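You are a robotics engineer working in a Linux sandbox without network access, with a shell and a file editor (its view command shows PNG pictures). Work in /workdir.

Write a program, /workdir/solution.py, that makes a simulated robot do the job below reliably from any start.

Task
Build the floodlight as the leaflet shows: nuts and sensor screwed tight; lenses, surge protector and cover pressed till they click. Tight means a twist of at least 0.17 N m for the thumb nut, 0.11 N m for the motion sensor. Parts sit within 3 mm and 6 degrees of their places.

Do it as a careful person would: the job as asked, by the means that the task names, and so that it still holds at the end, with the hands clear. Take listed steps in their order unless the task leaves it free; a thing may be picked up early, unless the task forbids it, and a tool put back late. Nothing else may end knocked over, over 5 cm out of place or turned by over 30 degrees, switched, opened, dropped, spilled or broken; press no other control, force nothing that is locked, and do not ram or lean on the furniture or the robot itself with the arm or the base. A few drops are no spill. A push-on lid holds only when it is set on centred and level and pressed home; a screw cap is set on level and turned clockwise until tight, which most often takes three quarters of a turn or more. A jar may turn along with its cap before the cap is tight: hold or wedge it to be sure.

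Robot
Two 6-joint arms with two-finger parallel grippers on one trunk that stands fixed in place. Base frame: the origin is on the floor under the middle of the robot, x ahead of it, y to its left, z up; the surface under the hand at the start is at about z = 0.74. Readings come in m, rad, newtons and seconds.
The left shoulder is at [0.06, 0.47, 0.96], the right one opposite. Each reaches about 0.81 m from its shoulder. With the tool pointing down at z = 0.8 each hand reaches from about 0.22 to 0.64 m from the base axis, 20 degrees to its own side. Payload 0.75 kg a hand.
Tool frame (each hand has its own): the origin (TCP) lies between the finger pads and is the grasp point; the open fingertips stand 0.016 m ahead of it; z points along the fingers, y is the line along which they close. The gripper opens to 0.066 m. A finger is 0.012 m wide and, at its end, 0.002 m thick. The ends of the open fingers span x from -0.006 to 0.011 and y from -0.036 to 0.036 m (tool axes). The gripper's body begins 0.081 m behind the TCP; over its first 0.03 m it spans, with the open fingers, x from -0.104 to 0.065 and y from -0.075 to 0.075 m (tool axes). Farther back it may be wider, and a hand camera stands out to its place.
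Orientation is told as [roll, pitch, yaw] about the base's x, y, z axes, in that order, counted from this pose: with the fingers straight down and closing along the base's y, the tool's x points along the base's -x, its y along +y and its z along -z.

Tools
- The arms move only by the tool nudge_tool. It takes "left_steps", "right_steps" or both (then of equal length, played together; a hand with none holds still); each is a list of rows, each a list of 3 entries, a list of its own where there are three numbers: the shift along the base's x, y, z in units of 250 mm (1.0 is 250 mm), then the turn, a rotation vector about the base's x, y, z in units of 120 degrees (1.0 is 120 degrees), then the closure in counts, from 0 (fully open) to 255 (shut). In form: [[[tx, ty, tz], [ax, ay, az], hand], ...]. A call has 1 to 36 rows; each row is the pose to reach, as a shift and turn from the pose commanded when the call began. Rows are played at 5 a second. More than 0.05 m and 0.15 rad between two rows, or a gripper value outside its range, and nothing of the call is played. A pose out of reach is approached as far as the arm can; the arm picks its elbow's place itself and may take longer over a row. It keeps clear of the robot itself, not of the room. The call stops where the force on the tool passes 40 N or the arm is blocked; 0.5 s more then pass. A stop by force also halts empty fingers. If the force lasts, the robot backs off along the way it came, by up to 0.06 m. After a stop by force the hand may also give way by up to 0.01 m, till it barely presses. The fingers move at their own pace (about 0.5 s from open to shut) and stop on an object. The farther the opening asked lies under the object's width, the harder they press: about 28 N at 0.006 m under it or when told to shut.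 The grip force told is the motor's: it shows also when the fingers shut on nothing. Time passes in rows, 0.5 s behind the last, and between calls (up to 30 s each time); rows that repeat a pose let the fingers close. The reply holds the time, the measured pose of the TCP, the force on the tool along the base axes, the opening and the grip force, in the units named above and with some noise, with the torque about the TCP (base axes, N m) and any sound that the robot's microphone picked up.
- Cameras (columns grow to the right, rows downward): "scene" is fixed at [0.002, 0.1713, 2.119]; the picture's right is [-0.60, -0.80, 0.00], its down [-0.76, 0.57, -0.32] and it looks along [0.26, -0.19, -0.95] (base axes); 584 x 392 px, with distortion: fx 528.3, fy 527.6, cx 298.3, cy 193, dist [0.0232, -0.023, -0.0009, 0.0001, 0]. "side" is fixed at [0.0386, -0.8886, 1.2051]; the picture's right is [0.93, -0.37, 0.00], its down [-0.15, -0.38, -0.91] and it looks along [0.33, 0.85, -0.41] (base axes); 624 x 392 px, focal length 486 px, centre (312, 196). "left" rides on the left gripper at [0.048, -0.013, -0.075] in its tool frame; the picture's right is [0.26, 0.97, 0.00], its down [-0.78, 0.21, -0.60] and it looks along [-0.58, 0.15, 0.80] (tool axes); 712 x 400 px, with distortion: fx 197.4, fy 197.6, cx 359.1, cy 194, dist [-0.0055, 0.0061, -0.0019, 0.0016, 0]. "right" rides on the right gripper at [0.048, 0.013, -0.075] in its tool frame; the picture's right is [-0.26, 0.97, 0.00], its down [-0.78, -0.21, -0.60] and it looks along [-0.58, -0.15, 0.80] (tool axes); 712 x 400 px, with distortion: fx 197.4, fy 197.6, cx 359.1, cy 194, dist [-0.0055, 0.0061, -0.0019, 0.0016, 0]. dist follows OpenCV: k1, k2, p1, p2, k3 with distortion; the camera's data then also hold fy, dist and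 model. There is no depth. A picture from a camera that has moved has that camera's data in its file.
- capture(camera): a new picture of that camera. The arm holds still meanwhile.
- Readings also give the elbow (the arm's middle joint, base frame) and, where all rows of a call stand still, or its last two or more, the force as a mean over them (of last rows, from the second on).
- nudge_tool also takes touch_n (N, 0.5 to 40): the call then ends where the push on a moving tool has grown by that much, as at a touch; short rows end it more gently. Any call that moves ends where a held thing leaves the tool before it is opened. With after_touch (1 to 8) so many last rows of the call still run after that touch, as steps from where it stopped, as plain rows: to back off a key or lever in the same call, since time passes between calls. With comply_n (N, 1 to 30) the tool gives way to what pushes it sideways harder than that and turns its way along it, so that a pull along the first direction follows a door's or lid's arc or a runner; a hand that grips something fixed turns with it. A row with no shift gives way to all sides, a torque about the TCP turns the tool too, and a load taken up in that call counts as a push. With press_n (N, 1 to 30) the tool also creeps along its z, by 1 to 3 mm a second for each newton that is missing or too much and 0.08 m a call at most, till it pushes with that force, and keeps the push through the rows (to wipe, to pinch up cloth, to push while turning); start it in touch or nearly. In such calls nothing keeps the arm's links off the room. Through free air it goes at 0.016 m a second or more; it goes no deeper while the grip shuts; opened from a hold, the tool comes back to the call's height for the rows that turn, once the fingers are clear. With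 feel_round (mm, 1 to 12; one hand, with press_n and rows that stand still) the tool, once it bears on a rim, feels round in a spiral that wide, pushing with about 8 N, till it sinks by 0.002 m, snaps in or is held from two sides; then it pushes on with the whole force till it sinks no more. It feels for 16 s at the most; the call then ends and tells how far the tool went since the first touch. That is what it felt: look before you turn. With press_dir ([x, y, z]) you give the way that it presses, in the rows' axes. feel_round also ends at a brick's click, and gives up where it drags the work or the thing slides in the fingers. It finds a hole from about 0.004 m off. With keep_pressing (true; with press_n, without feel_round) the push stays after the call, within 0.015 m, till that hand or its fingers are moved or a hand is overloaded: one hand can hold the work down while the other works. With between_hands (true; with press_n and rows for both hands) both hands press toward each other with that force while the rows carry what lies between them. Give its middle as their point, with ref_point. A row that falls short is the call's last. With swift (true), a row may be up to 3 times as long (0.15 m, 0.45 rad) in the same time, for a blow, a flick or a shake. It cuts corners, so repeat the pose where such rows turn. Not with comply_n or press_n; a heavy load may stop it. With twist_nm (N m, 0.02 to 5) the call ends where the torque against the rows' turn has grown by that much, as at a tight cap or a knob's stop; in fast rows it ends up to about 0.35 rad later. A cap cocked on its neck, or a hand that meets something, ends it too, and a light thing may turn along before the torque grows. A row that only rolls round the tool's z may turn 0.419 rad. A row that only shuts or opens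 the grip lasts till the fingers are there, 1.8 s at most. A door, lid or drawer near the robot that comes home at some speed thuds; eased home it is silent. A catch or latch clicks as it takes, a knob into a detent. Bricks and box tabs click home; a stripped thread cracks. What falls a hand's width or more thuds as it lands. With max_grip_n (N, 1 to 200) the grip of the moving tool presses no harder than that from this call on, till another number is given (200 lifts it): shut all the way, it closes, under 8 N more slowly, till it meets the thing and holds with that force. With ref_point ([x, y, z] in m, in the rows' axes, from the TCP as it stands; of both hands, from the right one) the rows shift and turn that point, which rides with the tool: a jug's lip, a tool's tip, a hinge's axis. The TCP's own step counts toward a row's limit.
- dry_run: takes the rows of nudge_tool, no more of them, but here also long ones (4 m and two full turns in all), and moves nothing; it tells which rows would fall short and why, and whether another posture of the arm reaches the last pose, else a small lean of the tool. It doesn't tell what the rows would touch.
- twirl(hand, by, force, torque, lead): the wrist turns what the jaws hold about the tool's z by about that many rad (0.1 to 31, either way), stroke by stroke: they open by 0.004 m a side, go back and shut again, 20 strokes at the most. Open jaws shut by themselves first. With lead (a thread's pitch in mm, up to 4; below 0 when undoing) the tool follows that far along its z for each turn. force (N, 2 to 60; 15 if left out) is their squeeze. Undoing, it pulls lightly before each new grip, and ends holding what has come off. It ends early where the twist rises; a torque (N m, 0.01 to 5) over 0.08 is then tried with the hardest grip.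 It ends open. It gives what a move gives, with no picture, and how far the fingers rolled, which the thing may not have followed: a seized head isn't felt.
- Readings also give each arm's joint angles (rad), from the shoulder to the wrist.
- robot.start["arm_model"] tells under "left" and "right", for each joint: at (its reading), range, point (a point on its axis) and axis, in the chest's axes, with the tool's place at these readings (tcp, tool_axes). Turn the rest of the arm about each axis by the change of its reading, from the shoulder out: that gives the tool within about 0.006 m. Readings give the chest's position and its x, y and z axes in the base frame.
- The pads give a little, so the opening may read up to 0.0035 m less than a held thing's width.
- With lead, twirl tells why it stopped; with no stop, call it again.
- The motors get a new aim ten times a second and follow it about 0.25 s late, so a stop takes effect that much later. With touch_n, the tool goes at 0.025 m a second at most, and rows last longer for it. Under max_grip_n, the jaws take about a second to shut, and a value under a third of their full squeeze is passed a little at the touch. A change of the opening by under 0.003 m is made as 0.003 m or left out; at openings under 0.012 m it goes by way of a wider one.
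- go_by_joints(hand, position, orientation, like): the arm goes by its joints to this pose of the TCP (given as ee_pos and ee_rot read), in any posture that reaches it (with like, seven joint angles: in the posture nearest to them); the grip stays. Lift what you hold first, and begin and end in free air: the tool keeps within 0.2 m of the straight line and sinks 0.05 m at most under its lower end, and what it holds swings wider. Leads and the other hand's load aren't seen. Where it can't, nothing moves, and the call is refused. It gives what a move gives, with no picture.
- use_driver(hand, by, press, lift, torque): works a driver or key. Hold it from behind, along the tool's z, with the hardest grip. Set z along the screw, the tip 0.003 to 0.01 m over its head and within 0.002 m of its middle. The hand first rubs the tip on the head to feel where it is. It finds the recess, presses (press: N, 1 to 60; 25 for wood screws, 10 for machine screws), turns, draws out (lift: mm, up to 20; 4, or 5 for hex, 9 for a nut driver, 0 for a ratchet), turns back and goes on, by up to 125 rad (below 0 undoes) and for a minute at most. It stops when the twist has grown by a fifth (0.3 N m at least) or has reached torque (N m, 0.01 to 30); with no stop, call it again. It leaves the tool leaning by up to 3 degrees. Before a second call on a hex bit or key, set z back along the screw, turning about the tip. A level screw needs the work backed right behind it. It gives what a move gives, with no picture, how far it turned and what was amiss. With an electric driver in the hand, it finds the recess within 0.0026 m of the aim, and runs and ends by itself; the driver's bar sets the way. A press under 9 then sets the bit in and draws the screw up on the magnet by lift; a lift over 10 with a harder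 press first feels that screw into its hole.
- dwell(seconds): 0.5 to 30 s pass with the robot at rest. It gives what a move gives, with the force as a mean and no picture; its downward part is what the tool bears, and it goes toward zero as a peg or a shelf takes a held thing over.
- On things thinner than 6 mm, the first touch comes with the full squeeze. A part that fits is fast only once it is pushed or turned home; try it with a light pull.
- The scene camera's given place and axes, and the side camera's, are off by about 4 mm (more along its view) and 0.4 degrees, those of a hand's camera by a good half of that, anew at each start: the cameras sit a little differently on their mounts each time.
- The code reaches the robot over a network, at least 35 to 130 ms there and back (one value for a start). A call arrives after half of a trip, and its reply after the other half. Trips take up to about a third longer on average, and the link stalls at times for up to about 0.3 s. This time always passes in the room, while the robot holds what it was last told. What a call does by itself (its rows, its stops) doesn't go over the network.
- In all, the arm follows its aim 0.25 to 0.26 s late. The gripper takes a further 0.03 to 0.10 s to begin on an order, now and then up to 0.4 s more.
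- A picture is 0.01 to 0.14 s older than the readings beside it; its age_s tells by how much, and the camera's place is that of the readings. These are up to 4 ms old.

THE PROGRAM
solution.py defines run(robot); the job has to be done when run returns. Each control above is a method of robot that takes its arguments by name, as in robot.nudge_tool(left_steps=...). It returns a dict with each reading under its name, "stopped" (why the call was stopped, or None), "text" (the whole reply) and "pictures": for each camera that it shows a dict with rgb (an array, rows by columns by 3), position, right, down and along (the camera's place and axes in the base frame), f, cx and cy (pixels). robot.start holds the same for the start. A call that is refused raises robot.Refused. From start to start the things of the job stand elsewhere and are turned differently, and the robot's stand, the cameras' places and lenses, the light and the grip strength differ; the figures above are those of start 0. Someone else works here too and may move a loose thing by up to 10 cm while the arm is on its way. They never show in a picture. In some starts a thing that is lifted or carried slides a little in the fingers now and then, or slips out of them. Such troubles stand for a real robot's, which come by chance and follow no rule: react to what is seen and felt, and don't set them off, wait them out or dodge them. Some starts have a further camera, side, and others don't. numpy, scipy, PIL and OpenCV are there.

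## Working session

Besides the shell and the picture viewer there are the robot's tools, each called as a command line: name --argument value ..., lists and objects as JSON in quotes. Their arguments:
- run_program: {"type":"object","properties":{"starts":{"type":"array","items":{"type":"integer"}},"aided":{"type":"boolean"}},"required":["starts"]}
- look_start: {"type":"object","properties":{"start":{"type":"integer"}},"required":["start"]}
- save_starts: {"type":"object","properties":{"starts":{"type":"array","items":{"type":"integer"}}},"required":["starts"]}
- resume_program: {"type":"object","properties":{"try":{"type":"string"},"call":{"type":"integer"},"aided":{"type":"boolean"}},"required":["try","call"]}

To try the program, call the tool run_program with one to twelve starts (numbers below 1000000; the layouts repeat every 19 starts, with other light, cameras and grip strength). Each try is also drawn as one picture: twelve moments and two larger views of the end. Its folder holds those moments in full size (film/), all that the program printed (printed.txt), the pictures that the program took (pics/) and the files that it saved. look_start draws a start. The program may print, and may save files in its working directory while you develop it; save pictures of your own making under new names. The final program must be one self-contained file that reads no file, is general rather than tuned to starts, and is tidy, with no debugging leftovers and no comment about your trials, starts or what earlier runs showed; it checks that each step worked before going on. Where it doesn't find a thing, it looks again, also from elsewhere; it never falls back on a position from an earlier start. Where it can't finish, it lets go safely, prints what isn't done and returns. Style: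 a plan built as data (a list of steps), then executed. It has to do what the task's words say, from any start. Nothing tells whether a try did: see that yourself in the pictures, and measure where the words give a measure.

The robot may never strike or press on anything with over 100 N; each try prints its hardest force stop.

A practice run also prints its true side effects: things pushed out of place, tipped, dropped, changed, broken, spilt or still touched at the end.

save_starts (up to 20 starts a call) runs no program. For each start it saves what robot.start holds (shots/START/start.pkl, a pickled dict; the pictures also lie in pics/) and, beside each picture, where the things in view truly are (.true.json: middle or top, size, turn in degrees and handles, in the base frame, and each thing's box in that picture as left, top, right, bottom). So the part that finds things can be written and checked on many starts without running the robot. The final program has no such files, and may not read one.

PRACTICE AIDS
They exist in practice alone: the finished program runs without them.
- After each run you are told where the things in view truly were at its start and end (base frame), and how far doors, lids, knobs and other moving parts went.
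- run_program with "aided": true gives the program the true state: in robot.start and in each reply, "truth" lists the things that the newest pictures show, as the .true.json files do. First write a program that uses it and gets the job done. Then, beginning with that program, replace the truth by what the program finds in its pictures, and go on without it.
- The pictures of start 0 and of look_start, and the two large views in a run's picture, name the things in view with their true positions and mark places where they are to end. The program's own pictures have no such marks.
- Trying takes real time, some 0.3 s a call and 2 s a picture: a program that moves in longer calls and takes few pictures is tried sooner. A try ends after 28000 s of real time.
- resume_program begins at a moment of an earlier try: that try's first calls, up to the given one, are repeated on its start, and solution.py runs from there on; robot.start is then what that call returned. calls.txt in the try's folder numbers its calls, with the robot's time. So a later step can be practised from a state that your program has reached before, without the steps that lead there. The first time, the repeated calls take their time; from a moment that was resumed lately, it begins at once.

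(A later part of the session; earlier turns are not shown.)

```bash
cd /workdir && cat src/g_job.py
```

```text
# ------------------------------------------------------------------------------------------- table

class Table:
    """What is known of the things on the table."""

    def __init__(self):
        self.body = self.mat = self.leaflet = self.rack = None
        self.loose = []         # the parts that wait
        self.known = []         # the same, as of the look before
        self.mistakes = []      # the parts that weren't where they seemed to be
        self.done = []          # the steps that have worked
        self.assembly = list(BODY_SHAPE)

    def missing(self):
        """The kinds of the parts that are neither built in nor found."""
        kinds = [step.kind for step in PLAN if step not in self.done]
        for thing in self.loose:
            kinds.remove(thing.kind)
        return kinds

    def seat(self, step):
        return self.body.pose @ level(*step.seat)

    def built(self):
        return [Thing(step.kind, self.seat(step)) for step in self.done]

    def build_in(self, step, shape):
        self.assembly += [solid.moved(*step.seat) for solid in shape]
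        self.done.append(step)

    def obstacles(self, thing):
        return [other for other in (self.body, self.rack, *self.built(), *self.loose) if other not in (thing, None)]

    def scene(self):
        rack = [(RACK_SHAPE, self.rack.pose)] if self.rack else []
        return [(MAT_SHAPE, self.mat.pose), (self.assembly, self.body.pose), *rack]

    def heights(self, thing, points):
        """How high all but that thing reaches under or over these points."""
        scene = self.scene() + [(other.kind.looks[0], other.pose) for other in self.loose if other is not thing]
        eye = points.reshape(-1, 3).mean(0) + 1e5 * UP
        rays = unit(points - eye).reshape(-1, 3)
        return np.maximum(eye[2] + rays[:, 2] * cast(scene, eye, rays)[0], TABLE).reshape(points.shape[:-1])

    def bears(self, thing, frame):
        """Whether a part at that pose would neither float nor be sunk into the table."""
        points = carry(frame, thing.kind.skin)
        return (points[:, 2] - self.heights(thing, points)).min() < 9 and points[:, 2].min() > TABLE - 9

    def lift(self, thing, tool, opening):
        """How far a hand at a part has to be raised to clear what lies under it; its body needs a margin."""
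        points = hand_points(tool, opening)
        margins = np.maximum(np.linalg.norm(points - tool[..., None, :3, 3], axis=-1) - 40, 0) / 5
        return (self.heights(thing, points) + margins - points[..., 2]).max(-1)

    def find_fixtures(self, chart):
        """Finds the leaflet and the body at first, and the body again if it has been moved."""
        foot = None if self.leaflet else chart.leaflet()
        if foot is not None:
            self.leaflet = Thing(LEAFLET, foot)
        doubt = spread(4, 4, 0.1, 0.01, 0.01, 3)
        fit = self.body and chart.view.fit(self.assembly, self.body.pose, doubt / 9)
        if not fit or fit.score < 0.45:
            chart.blank([(LEAFLET_SHAPE, self.leaflet.pose)] if self.leaflet else [])
            kind = replace(BODY, looks=[self.assembly]) if self.body else MAT
            if self.body:
                chart.blank_mat()
            fit = chart.view.fit(kind.looks[0], chart.match(kind)[1], doubt)
        if fit.score > 0.45 and not (self.body and near(fit.pose, self.body.pose, 3, 1.5 * DEG)):
            self.body = Thing(BODY, level(*fit.pose[:2, 3], TABLE, heading(fit.pose)))
            self.mat = self.mat or Thing(MAT, self.body.pose)

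    def find_parts(self, chart, least_score, most_mismatch, earlier=None):
        """Adds the missing parts that show on the open table, or wherever an earlier chart differs."""
        if not (self.body and self.missing()):
            return
        if earlier:
            chart.blank_unchanged(earlier)
        else:
            chart.blank([(self.assembly, self.body.pose)])
            chart.blank_mat()
        chart.blank([(thing.kind.looks[0], thing.pose) for thing in (self.leaflet, *self.loose) if thing])
        things = self.large_parts(chart, least_score)
        racked = [thing.pose for thing in things if thing.kind.rest]
        if racked and not self.rack:
            self.rack = Thing(RACK, level(*np.mean(racked, 0)[:2, 3], TABLE, heading(racked[0])))
        spots = [spot for spot in chart.spots() if earlier or not self.rack or self.rack.distance(spot[0]) > 4]
        things += self.small_parts(spots, most_mismatch)
        self.loose += [Thing(thing.kind, self.resting(thing, chart.view.pose[:3, 3])) for thing in things]

    def large_parts(self, chart, least_score):
        things = []
        for kind in sorted((kind for kind in self.missing() if not kind.traits), key=lambda kind: -kind.size[1]):
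            score, frame = chart.match(kind)
            if Thing(kind, frame).among(self.mistakes) > 2:
                chart.blank([(kind.looks[0], frame)])
                score, frame = chart.match(kind)
            if score > least_score:
                things.append(Thing(kind, frame))
                chart.blank([(kind.looks[0], frame)])
        return things

    def small_parts(self, spots, most_mismatch):
        """Shares out the spots among the missing parts. A spot stays what it was, unless that proved a mistake."""
        def cost(kind, point, traits):
            thing = Thing(kind, pose(point))
            mismatch = 0 if thing.among(self.known) else kind.mismatch(traits)
            return min(1, mismatch / most_mismatch + 0.34 * thing.among(self.mistakes))

        kinds = [kind for kind in self.missing() if kind.traits]
        costs = np.reshape([cost(kind, *spot) for kind in kinds for spot in spots], (len(kinds), len(spots)))
        return [Thing(kinds[row], level(*spots[column][0][:2], TABLE))
                for row, column in zip(*linear_sum_assignment(costs)) if costs[row, column] < 1]

    def resting(self, thing, eye):
        """The pose, along the line of sight, in which a part rests on what lies under it."""
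        frame, sight = thing.pose, eye - thing.pose[:3, 3]
        share, slope = (0.4, 0) if thing.kind.traits else (0.9, 0.35)
        offsets = share * thing.kind.underside(4) @ frame[:3, :3].T
        for _ in range(2):
            x, y, _ = thing.pose[:3, 3] + sight * (frame[2, 3] - thing.pose[2, 3]) / sight[2]
            z, along_x, along_y = linprog([1, 0, 0], -np.c_[np.ones(len(offsets)), offsets[:, :2]],
                                          -self.heights(thing, offsets + (x, y, TABLE)),
                                          bounds=[(TABLE, None), (-slope, slope), (-slope, slope)]).x
            frame = pose((x, y, z), (along_y, -along_x, 0)) @ level(0, 0, 0, heading(thing.pose))
        return frame

    def leaflet_distance(self, points):
        """How far these points keep off the leaflet, which leans back."""
        x, y, z = np.moveaxis(carry(inverse(self.leaflet.pose if self.leaflet else level(2000, 0, 0)), points), -1, 0)
        return np.maximum(0.45 * z - 0.89 * x, np.abs(y) - LEAFLET.size[1] / 2)

    def free_spots(self, thing, arms, count, margin=40):
        """So many clear places for a part that these arms are likely to reach, the best first."""
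        kind = thing.kind
        yaws = (0,) if kind.turns == ROUND else np.arange(4) * np.pi / 2 / kind.turns
        spots = [level(x, y, TABLE, yaw) for x in range(240, 560, 12) for y in range(-420, 421, 12) for yaw in yaws]
        points = np.array([carry(spot, kind.underside(25)) for spot in spots])
        room = np.min([other.distance(points) for other in self.obstacles(thing)]
                      + [4 * self.mat.distance(points), self.leaflet_distance(points), points[..., 0] - 190], (0, 2))
        far = np.max([np.linalg.norm(points.mean(1)[:, :2] - arm.pivots[1, :2], axis=1) for arm in arms], 0)
        costs = np.maximum([far - 560, 4 * (margin - room), 235 + margin - points[..., 0].mean(1)], 0).sum(0)
        chosen = []
        for index in np.argsort(costs + np.abs(far - 430) / 10):
            if room[index] > 14 and len(chosen) < count and not any(near(spots[index], at, 30, 0.3) for at in chosen):
                chosen.append(spots[index])
        return chosen


# ------------------------------------------------------------------------------------------ grasps

LEANS = np.array([0, 4, -4, 8, -8, 12, -12, 16, -16, 22, -22, 30, -30]) * DEG
EASY_REACH = 570.0
GRASP_COST, HOPELESS = 14, 300
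TUMBLED = 25 * DEG


def grasp(kind, lean):
    """The tool's pose in the frame of the part that it holds."""
    tool = level(0, 0, 0, np.pi / 2) @ pose(turn=(0, lean, 0)) @ FINGERS_DOWN @ pose((0, 0, 4 - FINGER_REACH))
    return raised(tool, kind.tips - carry(tool, [(-2, 0, FINGER_REACH), (9, 0, FINGER_REACH)])[:, 2].min())


def makeshift_grasps(kind):
    """Grasps that only serve to move a part: off the middle of a thin one, from all round for any other."""
    if kind.rest:
        return [pose((0, shift, 0)) @ grasp(kind, lean) for shift in (-60, -30, 30, 60) for lean in LEANS[:9]]
    bulk, sides = kind.looks[0][0], np.array([0] if kind.turns > 2 else [0, 10, -10, 90, -90]) * DEG
    tips = pose((-3.5, 0, (bulk.high - bulk.low) / 4 - FINGER_REACH))
    return [pose((bulk.high + bulk.low) / 2 * UP, (0, side, 0)) @ level(0, 0, 0, np.pi / 2) @ pose(turn=(0, lean, 0))
            @ tips for side in sides for lean in np.arange(7.5, 360, 15) * DEG]


@dataclass
class Approach:
    """A way for a hand to be at a part."""
    cost: float
    arm: Arm
    hold: np.ndarray    # the tool's pose in the part's frame
    frame: np.ndarray   # the part's pose, turned to suit the hand


class Planner:
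    """Chooses the arm and the grasp."""

    def __init__(self, table, arms):
        self.table, self.arms = table, arms
        self.tried = []         # where the fingers have already gone for this step's part
        self.variety = 0.0      # how much chance may add to a cost, so that a failed way isn't simply repeated
        self.random = np.random.default_rng(0)

    def costs(self, arm, thing, frame, tools, opening):
        """How awkward each of these poses of the tool is for a part at that pose."""
        foot = np.array([*thing.kind.middle(frame)[:2], thing.kind.span(frame)[0]])
        upright = arm.within_reach(raised(pose(foot) @ FINGERS_DOWN, 30))
        as_read = arm.forward(arm.solve(upright))[0] @ inverse(upright)
        points, stretch = hand_points(tools, opening), np.linalg.norm(arm.stretch(tools), axis=1)
        room = np.min([other.distance(points) for other in self.table.obstacles(thing) if other.distance(foot) > 3]
                      + [self.table.leaflet_distance(points) / 2 - 4], (0, 2))
        lift = np.maximum(self.table.lift(thing, tools, opening), 0)
        shallow = lift > thing.kind.size[2] - thing.kind.tips - 1.5
        blind = (tools @ arm.mount)[:, 0, 3] - PLATFORM_EDGE < max(8, 60 - 2 * (foot[0] - PLATFORM_EDGE))
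        gap = np.minimum(platform_distance(points) + 3, platform_distance(carry(as_read, points)))
        repeats = sum(np.linalg.norm(tools[:, :3, 3] - point, axis=1) < 12 for point in self.tried[-3:])
        costs = (slant(tools @ FINGERS_DOWN) / (5 * DEG) + arm.roll(tools) ** 2 + 70 * shallow + 30 * blind
                 + np.maximum(10 - room, 0) ** 2 / 5 + lift ** 2 / 2 + 20 * np.maximum(8 - gap, 0)
                 + 2 * (stretch / WRIST_REACH) ** 6 + np.maximum(stretch - EASY_REACH, 0) / 3
                 + 15 * repeats + self.variety * self.random.random(len(tools)))
        return np.where(gap > -2, costs + HOPELESS * (lift > 13), np.inf)

    def approaches(self, arm, thing, frame, holds, gap=6):
        """For each hold, the best way for that arm to be at a part with its fingers that far off it."""
        frames = thing.kind.twins(frame)
        tools = frames @ np.array(holds)[:, None]
        usable, costs = arm.reaches(tools), np.full(tools.shape[:2], np.inf)
        if usable.any():
            costs[usable] = self.costs(arm, thing, frame, tools[usable], thing.kind.size[0] + 2 * gap)
        return [Approach(row.min(), arm, hold, frames[row.argmin()]) for hold, row in zip(holds, costs)]

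    def suits(self, approach, thing):
        """Whether an approach is about as good as it seemed before the part was seen from close by."""
        cost = self.approaches(approach.arm, thing, thing.pose, [approach.hold])[0].cost
        return abs(cost - approach.cost) < 20 and cost < HOPELESS

    def route(self, thing, step, stops, makeshifts):
        """The cheapest way to the seat, with a new grasp at any of the stops.

        Gives its cost, the two approaches of its first leg, and whether that is also its last.
        """
        holds = [grasp(thing.kind, lean) for lean in LEANS] + makeshifts
        places = [thing.pose, self.table.seat(step), *stops]
        ways = [[way for arm in self.arms
                 for way in self.approaches(arm, thing, place, holds, 3 if place is places[1] else 6)]
                for place in places]
        costs = np.array([[way.cost for way in row] for row in ways])
        plain = np.tile(np.arange(len(holds)) < len(LEANS), len(self.arms))
        costs[:, ~plain] += 2
        costs[1, ~plain] = np.inf
        costs[1] *= 3 if step.turns else 1
        costs[1, plain] += np.tile(60 * (np.abs(LEANS) > step.lean), len(self.arms))
        legs = (costs[:, None] + costs).min(2) + GRASP_COST
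        totals, next_places = shortest_path(legs, indices=1, return_predecessors=True)
        place = max(next_places[0], 1)
        best = (costs[0] + costs[place]).argmin()
        return totals[0], ways[0][best], ways[place][best], place == 1

    def leg(self, thing, step, free, most_cost):
        """The approaches for a part's next move, and whether it ends at the seat or on the table."""
        kind, (cost, *leg) = thing.kind, self.route(thing, step, [], [])
        if free and cost > 2 * GRASP_COST:
            tumbled = slant(thing.pose) > TUMBLED and not kind.rest
            count, margin = (4, 90) if tumbled else (10, 40)
            stops = self.table.free_spots(thing, self.arms, count)
            stops += [spot for arm in self.arms for spot in self.table.free_spots(thing, [arm], 4, margin)]
            if tumbled:
                stops = [stance for spot in stops for stance in kind.stances(spot, kind.tilts, 4)]
            cost, *leg = self.route(thing, step, stops, makeshift_grasps(kind) if tumbled or kind.turns == 2 else [])
        if cost > most_cost:
            self.table.mistakes.append(thing)
            raise Trouble(f"no hand can take the {kind.name} to its seat")
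        return leg

    def refuge(self, thing, origin):
        """A pose on the table at which a part that was taken like that can be left, else where it came from."""
        ways = [way for spot in self.table.free_spots(thing, [origin.arm], 10)
                for way in self.approaches(origin.arm, thing, spot, [origin.hold]) if way.cost < 100]
        return min(ways, key=lambda way: way.cost + apart(way.frame, thing.pose) / 100, default=origin).frame
< truncated lines 268-389 >
...the more evidence it needs."""
        if first.score > 0.5:
            frame = raised(first.pose, kind.span(frame)[0] - kind.span(first.pose)[0])
        rated, ways = [(1.1 * first.evidence, first)], 8 if kind.turns == ROUND else 4
        trials = [((35,), 10, 0.87)] if kind.rest else [((0,), 2, 0.95), ((180, 90), 2, 0.87), ((45, 135), 14, 0.76)]
        trials = [(stance, doubt, odds) for tilts, doubt, odds in trials for stance in kind.stances(frame, tilts, ways)]
        for (stance, doubt, odds), shape in itertools.product([(frame, 1, 1.0), *trials], kind.looks):
            axes = np.kron(np.eye(2), stance[:3, :3])
            fit = view.fit(shape, stance, axes.T @ spread(6, 6, 3, doubt, doubt, 15) @ axes, self.table.scene())
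            rated.append((odds * fit.evidence * (fit.score > 0.6), fit))
        return max(rated, key=lambda pair: pair[0])[1]

    def sight_loose(self, view, thing, guesses, upset=False):
        """Fits a loose part, which must not be taken for one that is built in, or for one of another size."""
        kind, table, expected = thing.kind, self.table, guesses[0][0]
        fit = view.find(kind.looks, guesses, table.scene())
        if upset:
            fit = self.sight_stance(view, kind, fit, expected)
        other = (any(built.kind is kind and apart(fit.pose, built.pose) < 7 for built in table.built())
                 or (kind.traits and not table.bears(thing, fit.pose)))
        if fit.score < (0.42 if kind.rest else 0.5) or other:
            table.mistakes += [thing] * (3 if fit.score < 0.25 else 1)
            self.arrived = False
            raise Trouble(f"the {kind.name} isn't where it was seen")
        twins = kind.twins(kind.levelled(fit.pose))
        return replace(fit, pose=twins[(twins * expected)[:, :3, :3].sum((1, 2)).argmax()])

    def calibrate(self, arm):
        """Looks at the body in several postures."""
        self.use(arm)
        side, frame, seen = np.sign(arm.pivots[1, 1]), self.table.body.pose, 0
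        for x, y, z, yaw, lean in ((-70, 60, 150, -30, 0), (-20, 60, 95, -100, 0), (20, 50, 90, -165, 0),
                                   (-50, 70, 85, -50, -28), (-60, 20, 85, 25, 0)):
            goal = level(x, y * side, z, yaw * side * DEG) @ pose(turn=(0, lean * DEG, 0)) @ FINGERS_DOWN
            arm.move(pose(frame[:3, 3]) @ goal, rest=2)
            view = arm.look()
            fit = self.sight_body(view, extra=MAT_SHAPE)
            if fit.score > 0.55:
                arm.calibrate(view, fit, frame)
                seen += 1
        if seen < 3:
            raise Trouble(f"the {arm.name} hand doesn't see the body")

    # handling

    def part(self):
        return self.arm.tool @ self.held.pose

    def holding(self, frame):
        """The tool's pose that has the part at that pose, and the part's place in the tool's frame."""
        return frame @ inverse(self.held.pose), self.held.pose[:3, 3]

    def check_grip(self):
        width, _, height = self.held.kind.size
        least, most = (width - 4, width + 3) if abs(self.held.pose[1, 2]) < 0.7 else (0.6 * height, height + 3)
        if not least < self.arm.opening < most:
            kind, self.held = self.held.kind, None
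            raise Trouble(f"the {kind.name} isn't in the fingers")

    def visit(self, thing, approach, upset):
        """Takes the open hand over a part and fits it from there, and the body too if that is near."""
        arm, kind, frame = approach.arm, thing.kind, approach.frame
        length, turn = kind.size[1], 20 if kind.traits else 6
        self.use(arm)
        arm.closure = 0
        arm.travel(raised(frame @ approach.hold @ pose((length / 8, 0, 0)), 50 + length / 4),
                   max(OVER_BODY + 25, kind.span(frame)[1] + 40))
        view = arm.look()
        if self.table.body.distance(frame[:3, 3]) < 30:
            with contextlib.suppress(Trouble):
                self.sight_seat(view, frame)
        flat = level(*frame[:3, 3], heading(frame)) if slant(frame) < TUMBLED else frame
        exact, askew = kind.doubt(9, 9, 1 + length / 70, 0.3, 0.3, turn), kind.doubt(10, 10, 6, 7, 7, turn)
        guesses = [(flat, exact), (frame, askew)][::-1 if 5 * DEG < slant(frame) < TUMBLED else 1]
        return self.sight_loose(view, thing, [*guesses, (flat, 2 * askew)], upset)

    def surround(self, goal, aside, upright):
        """Brings the open fingers to rest round a part."""
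        for _ in range(3):
            self.arm.settle(goal, FINGERTIPS, aside, upright)
            self.arm.bear(0)
            if self.arm.within(goal, FINGERTIPS, aside + 1, upright + 0.5):
                return
        raise Trouble(f"the fingers don't get round the {self.step.kind.name}")

    def pick(self, thing, fit, hold):
        """Takes a part that has been fitted from above; fingertips that have little room feel their way down."""
        arm, kind, opening = self.arm, thing.kind, thing.kind.size[0] + 13
        arm.closure = int(255 * (1 - opening / FULL_OPENING))
        top = kind.middle(fit.pose)[2] + np.abs(fit.pose[2, :3]) @ kind.size / 2
        arm.move(raised(fit.pose @ hold, top + 13 - carry(fit.pose @ hold, FINGERTIPS)[2]), step=25, rest=1)
        doubt = 2 * fit.covariance + kind.doubt(1.5, 1.5, 1, 0.1, 0.1, 1)
        frame = self.sight_loose(arm.look(), thing, [(fit.pose, doubt)]).pose
        lift = self.table.lift(thing, frame @ hold, opening)
        goal = raised(frame @ hold, lift + 3.5 if lift > -2 else 0)
        arm.move(raised(goal, 4), step=7)
        self.surround(goal, 0.9, 1.8)
        if lift > -2:
            arm.lower(frame @ hold, FINGERTIPS)
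            arm.bear(0)
        if lift > -2 and kind.rest:
            arm.open(kind.size[0] + 4)
            arm.lower(frame @ hold, FINGERTIPS)
            arm.bear(0)
        arm.squeeze(FIRM_GRIP)
        self.table.loose.remove(thing)
        self.held = Thing(kind, inverse(hold))
        self.held.pose[::2, 3] = carry(inverse(arm.tool), frame[:3, 3])[::2]
        self.check_grip()
        overhang = PLATFORM_EDGE - carry(frame, kind.skin)[:, 0].min()
        if overhang > 0:
            arm.move(level(overhang + 8, 0, 3) @ arm.tool, step=7)

    def bring(self, frame):
        """Carries the part gently, and no higher than the things on its way call for."""
        goal, way = self.holding(frame)[0], []
        for tool in self.arm.way(goal, 21):
            points = np.vstack([hand_points(tool, self.arm.opening), carry(tool @ self.held.pose, self.held.kind.skin)])
            clear = self.table.body.distance(points * (1, 1, 0) + TABLE * UP) > 27
            way.append(raised(tool, (np.where(clear, OVER_PARTS, OVER_BODY) - points[:, 2]).max()))
        self.arm.move(*way, goal, step=23, rest=1)
        self.check_grip()

    def release(self):
        self.held = None
        self.arm.bear(0)
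        self.arm.open(self.arm.opening + 8, rest=2)
        self.arm.move(raised(self.arm.tool, 45), step=12, rest=1)

    def put_down(self, frame):
        self.bring(raised(frame, 14))
        self.arm.lower(*self.holding(raised(frame, -5)))
        thing = Thing(self.held.kind, pose((*self.part()[:2, 3], frame[2, 3]), frame[:3, :3]))
        self.table.loose.append(thing)
        self.release()
        return thing

    def fetch(self, step):
        """Takes up a part in a grasp that suits its seat, by way of the table if one grasp won't do.

        A part that only has to be laid, and already lies on its seat, is left there.
        """
        thing = self.survey(step.kind)
        for visits in range(14):
            free = not self.turned or apart(thing.pose, self.table.seat(step)) > 15
            start, end, last = self.planner.leg(thing, step, free, HOPELESS if visits else 3 * HOPELESS)
            self.approach, self.seat = replace(end, frame=inverse(self.table.body.pose) @ end.frame), end.frame
            fit = self.visit(thing, start, free and step.kind in self.upset)
            thing.pose = fit.pose
            if not (near(fit.pose, start.frame, 12, 10 * DEG) and self.planner.suits(start, thing)):
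                continue
            at_seat = last and apart(fit.pose, self.seat) < 8
            if at_seat and step.fastening == "lay":
                with contextlib.suppress(Trouble):
                    return self.inspect(step)
            self.arm.clicked, self.origin, self.arrived, self.placed = False, start, at_seat, at_seat
            self.planner.tried.append(carry(fit.pose, start.hold[:3, 3]))
            self.pick(thing, fit, start.hold)
            if last:
                return
            thing = self.put_down(end.frame)
        raise Trouble(f"the {step.kind.name} doesn't get to a place from where it can be built in")

    # fastening

    def hover(self, height):
        """Has the part that far over its seat, and looks at both."""
        self.arm.move(self.holding(raised(self.seat, height))[0], step=7, rest=1)
        self.sight()

    def insert(self, step):
        """Sets the part into its guide; where it only rests on the rim, it is lifted and aimed anew."""
        arm, depth = self.arm, step.entry - step.seat[2]
        self.bring(raised(self.seat, depth + 24))
        self.arrived = True
        self.sight()
        self.hover(depth + 12)
        for x, y in PROBES:
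            aim = level(x, y, 0) @ self.seat
            arm.settle(*self.holding(raised(aim, depth + 6)), 0.6, 3.5)
            self.placed = True
            arm.steer(*self.holding(raised(aim, depth)), step=9, force=1)
            if arm.lower(*self.holding(aim)) < step.left:
                self.turned = 0.0
                return
            self.hover(depth + 12)
        raise Trouble(f"the {step.kind.name} doesn't go in")

    def lay(self, step):
        self.release()
        self.inspect(step)

    def press(self, step):
        """Pushes harder and harder till the part clicks."""
        for force in PUSHES:
            if not self.arm.clicked:
                with contextlib.suppress(Trouble):
                    self.arm.bear(force)
        if self.arm.clicked:
            self.persist(self.release)
        else:
            self.hover(step.entry - step.seat[2] + 12)
        if not self.arm.clicked:
            raise Trouble(f"the {step.kind.name} hasn't clicked home")
        self.table.build_in(step, step.kind.looks[0])

    def regrip(self, kind):
        """Lets go of a part on its thread, winds the wrist back and takes it again."""
        def over_seat(height):
            hold = raised(grasp(kind, 0), height)
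            return level(*self.seat[:3, 3], heading(arm.tool @ inverse(hold))) @ hold

        arm = self.arm
        arm.open(kind.size[0] + 16)
        self.surround(over_seat(5.5), 2.5, 3.5)
        arm.spin(ROLL_RANGE - arm.roll(arm.tool))
        self.sight_seat(arm.look(), raised(self.seat, 3))
        self.surround(over_seat(1), 0.9, 2.5)
        arm.open(0)
        self.check_grip()

    def screw(self, step):
        """Spins the part down in a light grip, then tightens it bit by bit in a firm one."""
        arm, torques, free = self.arm, [0.0], step.turns * 2 * np.pi - 1
        arm.bear(0)
        while np.mean(torques[-3:]) < step.torque + 0.09 and sum(t > step.torque for t in torques[-12:]) < 9:
            if self.turned > 2 * free:
                self.turned = 0.0
                raise Trouble(f"the {step.kind.name} doesn't get tight")
            if arm.roll(arm.tool) < 0.1 - ROLL_RANGE:
                self.regrip(step.kind)
            loose = self.turned < free - 0.2
            arm.squeeze(LIGHT_GRIP if loose else FIRM_GRIP)
            angle = free - self.turned if loose else 0.06 if torques[-1] > 0.07 else 0.2
            angle = min(angle, arm.roll(arm.tool) + ROLL_RANGE)
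            self.turned += angle
            torque = arm.spin(-angle)
            torques.append(0 if loose else torque - 0.06)
        arm.spin(0.03)
        self.lay(step)

    def inspect(self, step):
        """Counts the step as done if the part is seen to sit on its seat."""
        view, kind = self.arm.look(), step.kind
        self.sight_seat(view, self.seat)
        seat, tilt = self.seat @ level(0, 0, 0, -heading(self.approach.frame)), 3 if kind.turns < ROUND else 0.3
        guesses = [(seat, kind.doubt(0.7, 0.7, 0.5, 0.2, 0.2, 0.5)), (seat, kind.doubt(1, 1, 2, tilt, tilt, 1))]
        fit = view.find(kind.looks, guesses, self.table.scene(), convincing=0.9)
        if fit.score < 0.55 or kind.gap(fit.pose, seat) > 3.3:
            raise Trouble(f"the {kind.name} doesn't sit right")
        self.table.build_in(step, fit.shape)

    # the whole

    def attempt(self, step):
        """Does a step, or what is left of it."""
        self.fetch(step)
        if self.held and not (self.placed and self.turned):
            self.insert(step)
        if self.held:
            getattr(self, step.fastening)(step)

    def let_go(self):
        """Leaves the hand empty and clear; a part that can't be carried off is let down where it is."""
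        if self.held and self.arm.opening > 5:
            if self.placed:
                with contextlib.suppress(Trouble):
                    self.arm.lower(*self.holding(raised(self.part(), TABLE - self.held.kind.span(self.part())[0])))
            else:
                self.placed = True
                self.put_down(self.planner.refuge(Thing(self.held.kind, self.part()), self.origin))
        if self.arm and (self.held or self.arm.tool[2, 3] < OVER_BODY + 25):
            self.release()

    def persist(self, action, *arguments):
        """Tries an action till it works; gives whether it has."""
        for failures in range(ATTEMPTS):
            self.planner.variety = min(2 * failures, 8)
            try:
                if failures:
                    self.let_go()
                action(*arguments)
                return True
            except (Trouble, ValueError, self.robot.Refused) as trouble:
                print(f"Trouble: {trouble}")
                self.upset.add(self.step and self.step.kind)
        return False

    def prepare(self):
        for arm in self.arms:
            arm.anchor()
            self.park(arm)
        self.survey(PLAN[0].kind)
        for arm in self.arms[::-1]:
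            self.calibrate(arm)

    def carry_out(self, step):
        self.step, self.before, self.arrived, self.turned = step, None, False, 0.0
        self.planner.tried = []
        return self.persist(self.attempt, step)

    def finish(self):
        self.let_go()
        self.use(None)


def run(robot):
    job = Job(robot)
    if job.persist(job.prepare):
        for step in PLAN:
            if not job.carry_out(step):
                break
    job.persist(job.finish)
    left = [step.kind.name for step in PLAN if step not in job.table.done]
    print("Not done: " + ", ".join(left) if left else "The floodlight is built.")
```

```bash
cd /workdir && sed -n 265,392p src/g_job.py
```

```text
        ways = [way for spot in self.table.free_spots(thing, [origin.arm], 10)
                for way in self.approaches(origin.arm, thing, spot, [origin.hold]) if way.cost < 100]
        return min(ways, key=lambda way: way.cost + apart(way.frame, thing.pose) / 100, default=origin).frame


# --------------------------------------------------------------------------------------------- job

OVER_PARTS, OVER_BODY = TABLE + 45, TABLE + 74
FINGERTIPS = (0, 0, 12)
OUTLOOKS = [(300, 380, -160), (300, 130, -160), (280, 120, 0), (400, 150, 0), (440, 400, 0), (280, 400, 0)]
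PROBES = [(0, 0), (0, 0), (1, 0), (0, 1), (-1, 0), (0, -1)]
PUSHES = (12, 18, 24)
ATTEMPTS = 16


class Job:
    """The skills that build the floodlight."""

    def __init__(self, robot):
        self.robot = robot
        self.arms = [Arm(robot, "left"), Arm(robot, "right")]
        self.table = Table()
        self.planner = Planner(self.table, self.arms)
        self.arm = None         # the arm that is over the table
        self.held = None        # the part in its fingers, with its pose in the tool's frame
        self.step = None        # the step at hand
        self.before = None      # the fixed camera's view as that began
        self.origin = None      # how the hand has taken the part
        self.approach = None    # how it is to be at the seat, in the body's frame
        self.seat = None        # the seat's pose as last seen, turned to suit the hand
        self.arrived = False    # whether the part may have been left at its seat
        self.placed = False     # whether what guides it may have hold of it
        self.turned = 0.0       # how far it is screwed on
        self.upset = set()      # the kinds of which a part may have tumbled

    # looking about

    def use(self, arm):
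        """Only one arm is over the table at a time."""
        if self.arm not in (arm, None):
            self.park(self.arm)
        self.arm = arm

    def park(self, arm):
        side = np.sign(arm.pivots[1, 1])
        arm.travel(level(300, 600 * side, TABLE + 270, 0.4 * side) @ FINGERS_DOWN, TABLE + 170)
        arm.anchor()

    def overview(self):
        self.use(None)
        view = View(self.robot.capture(camera="scene")["pictures"]["scene"])
        self.table.find_fixtures(Chart(view))
        return view

    def close_ups(self):
        """The table, piece by piece, as the hands see it."""
        for arm in self.arms:
            self.use(arm)
            side, arm.closure = np.sign(arm.pivots[1, 1]), 0
            for x, y, yaw in OUTLOOKS:
                outlook = level(x, y * side, TABLE + 190, yaw * side * DEG)
                arm.travel(outlook @ FINGERS_DOWN, TABLE + 170)
                yield Chart(arm.look(), carry(outlook, (60, 0, 0))[:2], (170, 200))

    def survey(self, kind):
        """Finds the loose parts, less and less strictly; gives one of that kind, a stray one first."""
        table, view = self.table, self.overview()
        table.known, table.loose = table.loose, []
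        table.find_parts(Chart(view), 0.76, 2)
        plain = list(table.loose)
        if not (self.before and table.missing()):
            self.before = view
        elif self.arrived and kind in table.missing():
            table.loose.append(Thing(kind, table.seat(self.step)))
        else:
            table.find_parts(Chart(view), 0.4, 40, Chart(self.before))
        table.find_parts(Chart(view), 0.7, 7)
        strict, lax = itertools.tee(itertools.chain(map(Chart, [view]), self.close_ups()))
        charts = itertools.chain(zip(strict, itertools.repeat(5)), zip(lax, itertools.repeat(15)))
        while not any(thing.kind is kind for thing in table.loose):
            chart, most_mismatch = next(charts, (None, 0))
            if chart is None:
                table.loose, table.mistakes = [], []
                raise Trouble(f"no {kind.name} is found")
            if not table.body:
                table.find_fixtures(chart)
            table.find_parts(chart, 0.65, most_mismatch)
        return min((thing for thing in table.loose if thing.kind is kind),
                   key=lambda thing: (thing in plain, thing.pose[1, 3]))

    def sight_body(self, view, parts=(), extra=()):
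        """Fits the body, which these parts may hide and which may have slid."""
        frame = self.table.body.pose
        doubt = self.arm.doubt(view, frame)
        guesses = [(frame, doubt + spread(way, way, 1, 0.3, 0.3, way / 3)) for way in (1.5, 6, 14)]
        return view.find([[*self.table.assembly, *extra]], guesses, [(MAT_SHAPE, self.table.mat.pose), *parts])

    def sight_seat(self, view, part):
        """Sees where the seat is now, with the step's part at about that pose."""
        fit = self.sight_body(view, [(self.step.kind.looks[0], part)])
        if fit.score < 0.42:
            raise Trouble("the body isn't seen")
        seat = fit.pose @ self.approach.frame
        self.seat = raised(seat, (TABLE + self.step.seat[2] - seat[2, 3]) / 2)
        self.table.body.pose = level(*fit.pose[:2, 3], TABLE, heading(fit.pose))

    def sight_part(self, view):
        """Sees how the part sits in the fingers; it may have slid or swivelled between them."""
        kind, part, lever = self.held.kind, self.part(), np.eye(6)
        lever[1, 3] = kind.tips + 4
        firm = kind.doubt(0.4, 1.5, 1, 2.5 if kind.turns < ROUND else 0.3, 0.4, 0.5)
        slid = lever @ kind.doubt(0.4, 3.5, 3, 6, 0.5, 0.5) @ lever.T
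        fit = view.find(kind.looks, [(part, firm), (part, slid)], self.table.scene())
        self.held.pose = inverse(self.arm.tool) @ fit.pose
        if fit.score < 0.45 or (kind.turns == ROUND and not near(fit.pose, part, 5, 5 * DEG)):
            raise Trouble(f"the {kind.name} sits askew in the fingers")

    def sight(self):
        view = self.arm.look()
        self.sight_seat(view, self.part())
        self.placed = False
        self.sight_part(view)

    def sight_stance(self, view, kind, first, frame):
        """Tries a part in all stances; the less likely one is, the more evidence it needs."""
        if first.score > 0.5:
            frame = raised(first.pose, kind.span(frame)[0] - kind.span(first.pose)[0])
        rated, ways = [(1.1 * first.evidence, first)], 8 if kind.turns == ROUND else 4
```

```bash
cd /workdir && cat src/d_arm.py src/e_plan.py
```

```text
# --------------------------------------------------------------------------------------------- arm

JOINTS = [0, 1, 3, 4, 5, 6]
STIFFNESS = np.array([43e3, 265e3, 227e3, 78e3, 37e3, 10.4e3])      # N mm for each radian
ERROR_SIZES = np.r_[np.array([1.5, 0.4, 0.4, 3.5, 3.5, 3.5]) * DEG,  # the joints' zeros
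                    8, 8, 2.5,                                       # the arm's place
                    2.5, 2.5, 2.5, np.full(3, 0.3 * DEG)]            # the camera's mount
ROLL_RANGE, WRIST_STRAIN = 155 * DEG, 2.6 * DEG
LIGHT_GRIP, FIRM_GRIP = 9, 200
WRIST_LENGTH, WRIST_REACH, ARM_LENGTH = 200.0, 590.0, 606.0


class Arm:
    """One arm with its camera. Poses are true ones, as far as the calibration knows them."""

    def __init__(self, robot, name):
        self.robot, self.name = robot, name
        model, chest = robot.start["arm_model"][name], np.array(robot.start["chest position"])
        self.zero = np.array(model["at"])[JOINTS]
        self.axes = unit(np.array(model["axis"])[JOINTS])
        self.pivots = (np.array(model["point"])[JOINTS] + chest) * 1000
        self.zero_tool = pose((model["tcp"] + chest) * 1000, rotation_vector(np.array(model["tool_axes"]).T))
        self.mount = inverse(self.zero_tool) @ View(robot.start["pictures"][name]).pose
        self.errors, self.covariance = np.zeros(len(ERROR_SIZES)), np.diag(ERROR_SIZES ** 2)
        self.joints = self.zero     # as they are read
        self.aim = self.zero        # as they are meant to be
        self.command = self.zero    # as they are told to be: ahead of the aim by sag, friction and load
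        self.load = np.zeros(6)
        self.opening, self.closure, self.grip = FULL_OPENING, 0, FIRM_GRIP
        self.clicked = False
        self.read(robot.start)

    # kinematics

    def forward(self, joints):
        """The tool's pose and its Jacobian for these joint angles."""
        frame, axes, pivots = np.eye(4), [], []
        for axis, pivot, angle in zip(self.axes, self.pivots, joints - self.zero):
            axes.append(frame[:3, :3] @ axis)
            pivots.append(carry(frame, pivot))
            turn = cv2.Rodrigues(axis * angle)[0]
            frame = frame @ pose(pivot - turn @ pivot, turn)
        tool = frame @ self.zero_tool
        return tool, np.c_[np.cross(axes, tool[:3, 3] - pivots), axes].T

    def tool_at(self, joints, errors):
        return pose(errors[6:9]) @ self.forward(joints + errors[:6])[0]

    def camera_at(self, errors):
        return self.tool_at(self.joints, errors) @ self.mount @ untwist(errors[9:])

    @property
    def tool(self):
        return self.tool_at(self.joints, self.errors)

    def stretch(self, tool):
        """The way from the shoulder to the wrist."""
        return tool[..., :3, 3] - WRIST_LENGTH * tool[..., :3, 2] - self.pivots[1] - self.errors[6:9]

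    def roll(self, tool):
        """How far the hand is turned from its middle position, anticlockwise as seen from above."""
        way = self.stretch(tool)
        return wrapped(heading(tool @ FINGERS_DOWN) - np.arctan2(way[..., 1], way[..., 0]))

    def reaches(self, tool):
        """Whether the joints allow that pose, with neither the elbow nor the wrist quite straight."""
        way, fingers, lean = self.stretch(tool), tool[..., :3, 2], slant(tool @ FINGERS_DOWN)
        length = np.linalg.norm(way, axis=-1)
        forearm = np.arcsin(way[..., 2] / length) - np.arccos(np.minimum(length / ARM_LENGTH, 1))
        bend = forearm - np.arctan2(fingers[..., 2], (fingers * unit(way * (1, 1, 0))).sum(-1))
        return ((170 < length) & (length < WRIST_REACH + 5) & (16 * DEG < bend) & (bend < 115 * DEG)
                & (lean < 58 * DEG) & (np.abs(self.roll(tool)) + np.maximum(lean - 20 * DEG, 0) < ROLL_RANGE))

    def within_reach(self, tool):
        """That pose, leaned towards the shoulder as far as the wrist needs it."""
        for _ in range(120):
            way = self.stretch(tool)
            if np.linalg.norm(way) < WRIST_REACH:
                break
            tool = pose(tool[:3, 3], cv2.Rodrigues(unit(np.cross(way, UP)) * DEG / 2)[0] @ tool[:3, :3])
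        return tool

    def solve(self, goal):
        """The joint readings at which the tool has that pose."""
        joints = self.zero.copy()
        (x, y, _), (start_x, start_y, _) = self.stretch(goal), self.stretch(self.zero_tool)
        joints[0] += self.axes[0, 2] * wrapped(np.arctan2(y, x) - np.arctan2(start_y, start_x))
        joints[5] += self.axes[5, 2] * (self.roll(goal) - self.roll(self.zero_tool))
        for _ in range(50):
            tool, jacobian = self.forward(joints)
            miss = difference(pose(-self.errors[6:9]) @ goal, tool)
            if np.abs(miss).max() < 1e-5:
                return joints - self.errors[:6]
            step = np.linalg.lstsq(jacobian, miss, rcond=None)[0]
            joints += step / max(1, 3 * np.abs(step).max())
        raise Trouble(f"the {self.name} arm doesn't reach {goal[:3, 3].round()}")

    def posture(self, goal):
        """The joint readings for that pose, drawn away from the platform as far as the hand needs it."""
        opening = FULL_OPENING * (1 - self.closure / 255) or self.opening
        for way in itertools.count(0, 2):
            tool = self.within_reach(level(way, 0, 0) @ goal)
            joints = self.solve(tool)
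            if platform_distance(hand_points(np.array([tool, self.forward(joints)[0]]), opening)).min() > 3:
                return joints

    # senses

    def read(self, reply):
        reading = Rotation.from_euler("xyz", reply[f"{self.name}_ee_rot"]).as_matrix()
        self.joints = np.array(reply[f"{self.name}_joint angles"])[JOINTS]
        self.refine_joints(pose(np.array(reply[f"{self.name}_ee_pos"]) * 1000, reading) @ FINGERS_DOWN)
        self.opening = reply[f"{self.name}_gripper_width"] * 1000
        self.listen(reply)

    def listen(self, reply):
        """A part clicks as it goes home, and pops if it comes out again."""
        for sound in re.findall(r"\b(snap|click|pop)\b", reply["text"]):
            self.clicked = sound != "pop"

    def refine_joints(self, reading):
        """The tool's pose is read more finely than the joints are."""
        weights = np.array([10, 10, 10, 3000, 3000, 3000])
        tool, jacobian = self.forward(self.joints)
        slopes, miss = jacobian * weights[:, None], difference(reading, tool) * weights
        self.joints = self.joints + np.linalg.solve(slopes.T @ slopes + 2e5 * np.eye(6), slopes.T @ miss)

    def look(self):
        reply = self.robot.capture(camera=self.name)
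        self.listen(reply)
        view = View(reply["pictures"][self.name])
        self.refine_joints(view.pose @ inverse(self.mount))
        self.place(view)
        return view

    def place(self, view):
        """Tells a view where it truly is, and what of the robot is in its way."""
        view.pose = self.camera_at(self.errors)
        view.foreground = [(finger_shape(self.opening), self.tool), (PLATFORM_SHAPE, np.eye(4))]

    def sighting(self, seen, frame, errors):
        """The twist between a sighting and the pose that these errors foretell, with its slopes."""
        def miss(trial):
            return twist(inverse(self.camera_at(trial) @ seen) @ frame)

        here = miss(errors)
        return here, np.array([(miss(errors + d) - here) / d.sum() for d in np.diag(ERROR_SIZES / 100)]).T

    def doubt(self, view, frame):
        """The covariance of the place where something at that pose appears."""
        slopes = self.sighting(inverse(view.pose) @ frame, frame, self.errors)[1]
        return slopes @ self.covariance @ slopes.T

    def calibrate(self, view, fit, frame):
        """Learns the arm's errors from the fit of something that truly is at that pose."""
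        seen, before = inverse(view.pose) @ fit.pose, self.errors
        self.covariance[6:9, 6:9] += np.diag([0.4, 0.4, 0.2]) ** 2
        noise = fit.covariance + spread(0.15, 0.15, 0.2, 0.12, 0.12, 0.08)
        for _ in range(3):
            miss, slopes = self.sighting(seen, frame, self.errors)
            gain = self.covariance @ slopes.T @ np.linalg.inv(slopes @ self.covariance @ slopes.T + noise)
            self.errors = before - gain @ (miss + slopes @ (before - self.errors))
        self.covariance = self.covariance - gain @ slopes @ self.covariance
        self.place(view)

    # motion

    def lead(self, joints, sense):
        """How far the commands have to be ahead of joints that move in that sense, 1 or -1."""
        load = 0.3 + np.linalg.norm(self.stretch(self.forward(joints)[0])[:2]) / 860
        sag, friction = np.array([[0, 3 + 17 * load, 10, 0, 0, 0], [1.5, 15 * load, 6, 0, 0, 0]]) / 1000
        return friction * sense - sag

    def anchor(self):
        """Makes the commanded pose known again; rows only count from it."""
        self.aim, self.command, self.load = self.joints, self.joints, np.zeros(6)
        command = self.joints + self.lead(self.joints, 0)
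        tool = self.forward(command)[0] @ FINGERS_DOWN
        self.read(self.robot.go_by_joints(hand=self.name, position=(tool[:3, 3] / 1000).tolist(),
                                          orientation=Rotation.from_matrix(tool[:3, :3]).as_euler("xyz").tolist(),
                                          like=np.insert(command, 2, 0).tolist()))
        self.command = command

    def play(self, commands, step=45.0, turn=0.125, rest=0, **options):
        """Leads the commanded pose along straight lines through these joint angles."""
        origin, rows = self.forward(self.command)[0], []
        for first, second in zip([self.command, *commands], commands):
            start, *middle, end = (self.forward(joints)[0] for joints in np.linspace(first, second, 9))
            angle = 8 * max(np.linalg.norm(difference(*pair)[3:]) for pair in zip([start, *middle], [*middle, end]))
            count = int(max(np.linalg.norm(end[:3, 3] - start[:3, 3]) / step, angle / turn)) + 1
            for share in np.arange(1, count + 1) / count:
                tool = self.forward(first + share * (second - first))[0]
                tool[:3, 3] = start[:3, 3] + share * (end[:3, 3] - start[:3, 3])
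                change = difference(tool, origin)
                rows.append([(change[:3] / 250).tolist(), (change[3:] / (120 * DEG)).tolist(), self.closure])
        rows += rows[-1:] * rest
        if len(rows) > 36:
            commands = commands if len(commands) > 1 else [(self.command + commands[0]) / 2, *commands]
            self.play(commands[:len(commands) // 2], step, turn)
            self.play(commands[len(commands) // 2:], step, turn, rest, **options)
            return
        reply = self.robot.nudge_tool(**{f"{self.name}_steps": rows}, **options)
        self.read(reply)
        self.command = commands[-1]
        if reply["stopped"] or "out of reach" in reply["text"]:
            self.anchor()
        if reply["stopped"]:
            raise Trouble(f"the {self.name} arm has {reply['stopped']}")

    def move(self, *goals, **options):
        """Goes through free air along straight lines."""
        commands = []
        for goal in goals:
            before, self.aim = self.aim, self.posture(goal)
            commands.append(self.aim + self.lead(self.aim, np.clip(1000 * (self.aim - before), -1, 1)))
        self.load = np.zeros(6)
        self.play(commands, **options)

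    def travel(self, goal, height):
        """Goes to a pose with the tool at least that high on its way across."""
        self.move(*[raised(tool, height - tool[2, 3]) for tool in (self.tool, goal) if tool[2, 3] < height - 3],
                  goal, rest=1)

    def way(self, goal, step):
        """Poses on the straight way to that one, both ends included."""
        start, turn = self.tool[:3, 3], self.solve(self.within_reach(goal)) - self.joints
        return [pose(start + share * (goal[:3, 3] - start),
                     self.tool_at(self.joints + share * turn, self.errors)[:3, :3])
                for share in np.linspace(0, 1, 2 + int(apart(self.tool, goal) / step))]

    def miss(self, goal, point):
        """The way that a point of the tool's frame still has to go: x, y, z and the turn about z."""
        return difference(goal @ pose(point), self.tool @ pose(point))[[0, 1, 2, 5]]

    def within(self, goal, point, aside, upright):
        miss = self.miss(goal, point)
        return max(np.linalg.norm(miss[:2]), abs(miss[3]) * 80) < aside and abs(miss[2]) < upright

    def steer(self, goal, point, gain=0.7, slack=0.0, step=6.0, force=0.0):
        """One small step of that point: the shoulder sets its height, the wrist all else."""
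        jacobian = self.forward(self.joints + self.errors[:6])[1]
        jacobian[:3] += np.cross(jacobian[3:].T, self.tool[:3, :3] @ point).T
        slopes, miss = jacobian[[0, 1, 2, 5]], self.miss(goal, point)
        way = np.clip(miss * (gain, gain, abs(miss[2]) > slack, gain), -step, step)
        swing = np.linalg.solve(slopes[:, [1, 3, 4, 5]], way)[0] * (way[2] != 0)
        change = np.eye(6)[1] * (self.joints[1] + swing - self.aim[1])
        drift = slopes[:, 1] * (change[1] + gain * (swing - change[1]))
        change[3:] = np.linalg.solve(slopes[[0, 1, 3], 3:], (way - drift)[[0, 1, 3]])
        strain = (self.command - self.load - self.joints)[3:]
        change[3:] = np.clip(change[3:], -WRIST_STRAIN - strain, WRIST_STRAIN - strain)
        lead = self.command - self.aim - self.load
        self.aim, self.load = self.aim + change, -force * jacobian[2] / STIFFNESS
        senses = (1, 1) if force or way[2] < 0 else (-2, -1) if way[2] else (-0.35, 0.35)
        lead[1] = np.clip(self.command[1] - self.joints[1], *(self.lead(self.aim, sense)[1] for sense in senses))
        self.play([self.aim + lead + self.load], step=8, rest=int(force > 5))
        return self.miss(goal, point)

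    def bear(self, force):
        """Stays where it is and pushes down with that force."""
        self.steer(self.tool, (0, 0, 0), gain=0, slack=1, force=force)

    def settle(self, goal, point, aside, upright, tries=7):
        """Steers till the point is within these distances."""
        for _ in range(tries):
            if not self.within(goal, point, aside, upright):
                self.steer(goal, point, slack=upright, step=8)

    def lower(self, goal, point):
        """Lowers the point till it rests, and insists only while it is in line; gives the way that is left."""
        height, aside, stalls = np.inf, 0.0, 0
        while height > 0.3 and stalls < (2 if aside < 1.4 else 1):
            self.steer(raised(goal, -2), point, gain=0, step=5, force=1 + 3 * stalls)
            miss = self.miss(goal, point)
            stalls = stalls + 1 if height + miss[2] < 0.6 else 0
            height, aside = -miss[2], np.linalg.norm(miss[:2])
        return max(height, 0) + aside

    def spin(self, angle):
        """Rolls the hand anticlockwise; gives the clockwise twist, in newton metres, with which it ends."""
        change = np.eye(6)[5] * angle * np.sign(self.axes[5, 2])
        self.aim = self.aim + change
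        self.play([self.command + change], turn=0.4, rest=1)
        return (self.joints - self.command)[5] * np.sign(self.axes[5, 2]) * STIFFNESS[5] / 1000

    def open(self, width, rest=1):
        self.closure = int(255 * np.clip(1 - width / FULL_OPENING, 0, 1))
        self.play([self.command], rest=rest, max_grip_n=self.grip)

    def squeeze(self, grip):
        """Shuts the fingers with at most so many newtons."""
        if (self.closure, self.grip) != (255, grip):
            self.grip = grip
            self.open(0, rest=2)


# -------------------------------------------------------------------------------------------- plan

@dataclass(eq=False)
class Kind:
    """A kind of part; the fingers close across its width."""
    name: str
    looks: list         # the shapes as which it may show, each with its bulk first
    size: tuple         # width, length, height
    tips: float         # how far over its underside the fingertips hold it
    turns: int          # how many turns about its upright axis leave it the same
    rest: float = 0.0   # how far over the table it waits
    traits: tuple = ()  # for a small part, the range of each of the traits that Chart.traits tells
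    tilts: tuple = (0, 90, 180)     # the degrees at which it may be set down on the way to being upright again

    def mismatch(self, traits):
        return np.linalg.norm((traits - np.clip(traits, *np.transpose(self.traits))) / TRAIT_UNITS)

    def underside(self, step):
        """Points all over its underside."""
        xs, ys = (np.linspace(-side / 2, side / 2, 2 + int(side / step)) for side in self.size[:2])
        return np.array(list(itertools.product(xs, ys, [0.0])))

    def skin(self):
        """Points on its edges."""
        return np.vstack([points for solid in self.looks[0] for points, _ in solid.curves(np.full(3, 1e3), 5)])

    def span(self, frame):
        """The heights of its lowest and its highest point."""
        heights = carry(frame, self.skin)[:, 2]
        return heights.min(), heights.max()

    def middle(self, frame):
        return carry(frame, self.size[2] / 2 * UP)

    def tipped(self, frame, tilt, way):
        """Its pose in the same place when it is tipped from upright about a level axis that points that way."""
        turn = level(0, 0, 0, heading(frame)) @ pose(turn=tilt * np.array([np.cos(way), np.sin(way), 0]))
        x, y, _ = self.middle(frame) - self.middle(turn)
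        return level(x, y, self.span(frame)[0] - self.span(turn)[0]) @ turn

    def stances(self, frame, tilts, ways):
        """Its poses in the same place when it is tipped by these degrees in so many ways."""
        return [self.tipped(frame, tilt * DEG, 2 * np.pi * n / ways)
                for tilt in tilts for n in range(ways if tilt % 180 else 1)]

    def twins(self, frame):
        """All poses in which it is the same as in that one."""
        return frame @ np.array([level(0, 0, 0, 2 * np.pi * n / self.turns) for n in range(self.turns)])

    def doubt(self, x, y, z, roll, pitch, yaw):
        return spread(x, y, z, roll, pitch, yaw if self.turns < ROUND else 0.01)

    def gap(self, first, second):
        """How far its underside has to go, at the most, from one pose to another."""
        return np.linalg.norm(carry(first, self.underside(500)) - carry(second, self.underside(500)), axis=1).max()

    def levelled(self, frame):
        """That pose without the tilts that are too slight to be told from a picture."""
        up = unit(frame[2, :3] * (np.abs(frame[2, :3]) > np.minimum(6 / np.array(self.size), 0.3)))
        top = self.middle(frame) + frame[:3, :3] @ up * (np.abs(up) @ self.size) / 2
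        axis = np.cross(frame[:3, :3] @ up, UP)
        return pose(top, unit(axis) * np.arcsin(np.linalg.norm(axis))) @ pose(-top) @ frame


ROUND = 24
TRAIT_UNITS = np.array([0.06, 0.06, 15, 1.5, 0.04])
BOARD = Kind("diode board", BOARD_LOOKS, (44, 200, 3), -4.0, 2, rest=16)
PLATE = Kind("lens plate", PLATE_LOOKS, (40, 200, 6), 0.0, 2, rest=16)
NUT = Kind("thumb nut", NUT_LOOKS, (24.5, 24.5, 13), 4.0, ROUND,
           traits=((0, 0.6), (0.1, 1.3), (50, 99), (14, 25), (0, 0.2)))
LENS = Kind("lens", LENS_LOOKS, (24, 24, 18), 9.7, ROUND,
            traits=((0.97, 1.1), (0.06, 0.22), (62, 99), (22.5, 24.8), (0, 0.06)))
SURGE = Kind("surge protector", SURGE_LOOKS, (24, 24, 24), 12.0, 4,
             traits=((0.6, 1.3), (-1.5, -0.15), (35, 99), (0, 30), (0, 1)))
DRIVER = Kind("lamp driver", DRIVER_LOOKS, (36, 70, 22), 11.0, 2)
COVER = Kind("gear cover", COVER_LOOKS, (48, 121, 30), 14.0, 2)
SENSOR = Kind("motion sensor", SENSOR_LOOKS, (32, 32, 29), 4.5, ROUND, tilts=(0, 35),
              traits=((0.95, 1.1), (0.05, 0.26), (15, 50), (26, 31), (0, 0.1)))
MAT = Kind("body on its mat", [MAT_SHAPE + BODY_SHAPE], (200, 320, 3), 0, 1)
BODY = Kind("body", [BODY_SHAPE], (150, 270, 23), 0, 1)
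RACK = Kind("rack", [RACK_SHAPE], (165, 140, 16), 0, 2)
LEAFLET = Kind("leaflet", [LEAFLET_SHAPE], (600, 430, 120), 0, 1)


@dataclass(eq=False)
class Step:
    """One part to be put on the body."""
    kind: Kind
    seat: tuple         # where its underside ends, in the body's frame
    entry: float        # the height at which it meets what guides it
    left: float         # how near its seat it is once it is guided
    fastening: str      # "lay", "press" or "screw"
    lean: float         # how far the hand may lean at the seat
    torque: float = 0   # the twist, in newton metres, at which it is tight
    turns: float = 0    # how many turns its thread runs freely


PLAN = [
    Step(BOARD, (ROW_X, 0, PAD_Z), STUD_Z, 7, "lay", 23 * DEG),
    Step(PLATE, (ROW_X, 0, PAD_Z + 3), STUD_Z, 7, "lay", 23 * DEG),
    *[Step(NUT, (ROW_X, y, PAD_Z + 9), STUD_Z, 8.5, "screw", 5 * DEG, 0.17, 6) for y in (-STUD_Y, STUD_Y)],
    *[Step(LENS, (ROW_X, n * LENS_PITCH, PAD_Z + 3), PAD_Z + 9, 3.3, "press", 17 * DEG) for n in range(-2, 3)],
    Step(SURGE, (38, 6, FLOOR_Z), POCKET_Z, 3.5, "press", 17 * DEG),
    Step(DRIVER, (38, 68, FLOOR_Z), POCKET_Z, 2.9, "lay", 23 * DEG),
    Step(COVER, (38, 48.5, FLOOR_Z), FLOOR_Z + 24, 5.5, "press", 17 * DEG),
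    Step(SENSOR, (38, -72, BOSS_Z), BOSS_Z + 9.5, 8.5, "screw", 9 * DEG, 0.11, 3),
]


@dataclass(eq=False)
class Thing:
    """A part where it was last seen."""
    kind: Kind
    pose: np.ndarray

    def among(self, things):
        """How many of these things are of its kind and in its place."""
        return sum(other.kind is self.kind and apart(other.pose, self.pose) < 18 for other in things)

    def distance(self, points):
        """How far these points are from it."""
        local, size = carry(inverse(self.pose), points), np.array(self.kind.size)
        radius = size[0] / 2 * (self.kind.turns == ROUND)
        aside = np.linalg.norm(np.maximum(np.abs(local[..., :2]) - size[:2] / 2 + radius, 0), axis=-1) - radius
        return np.max([aside, local[..., 2] - size[2], -local[..., 2] - self.kind.rest], 0)
```

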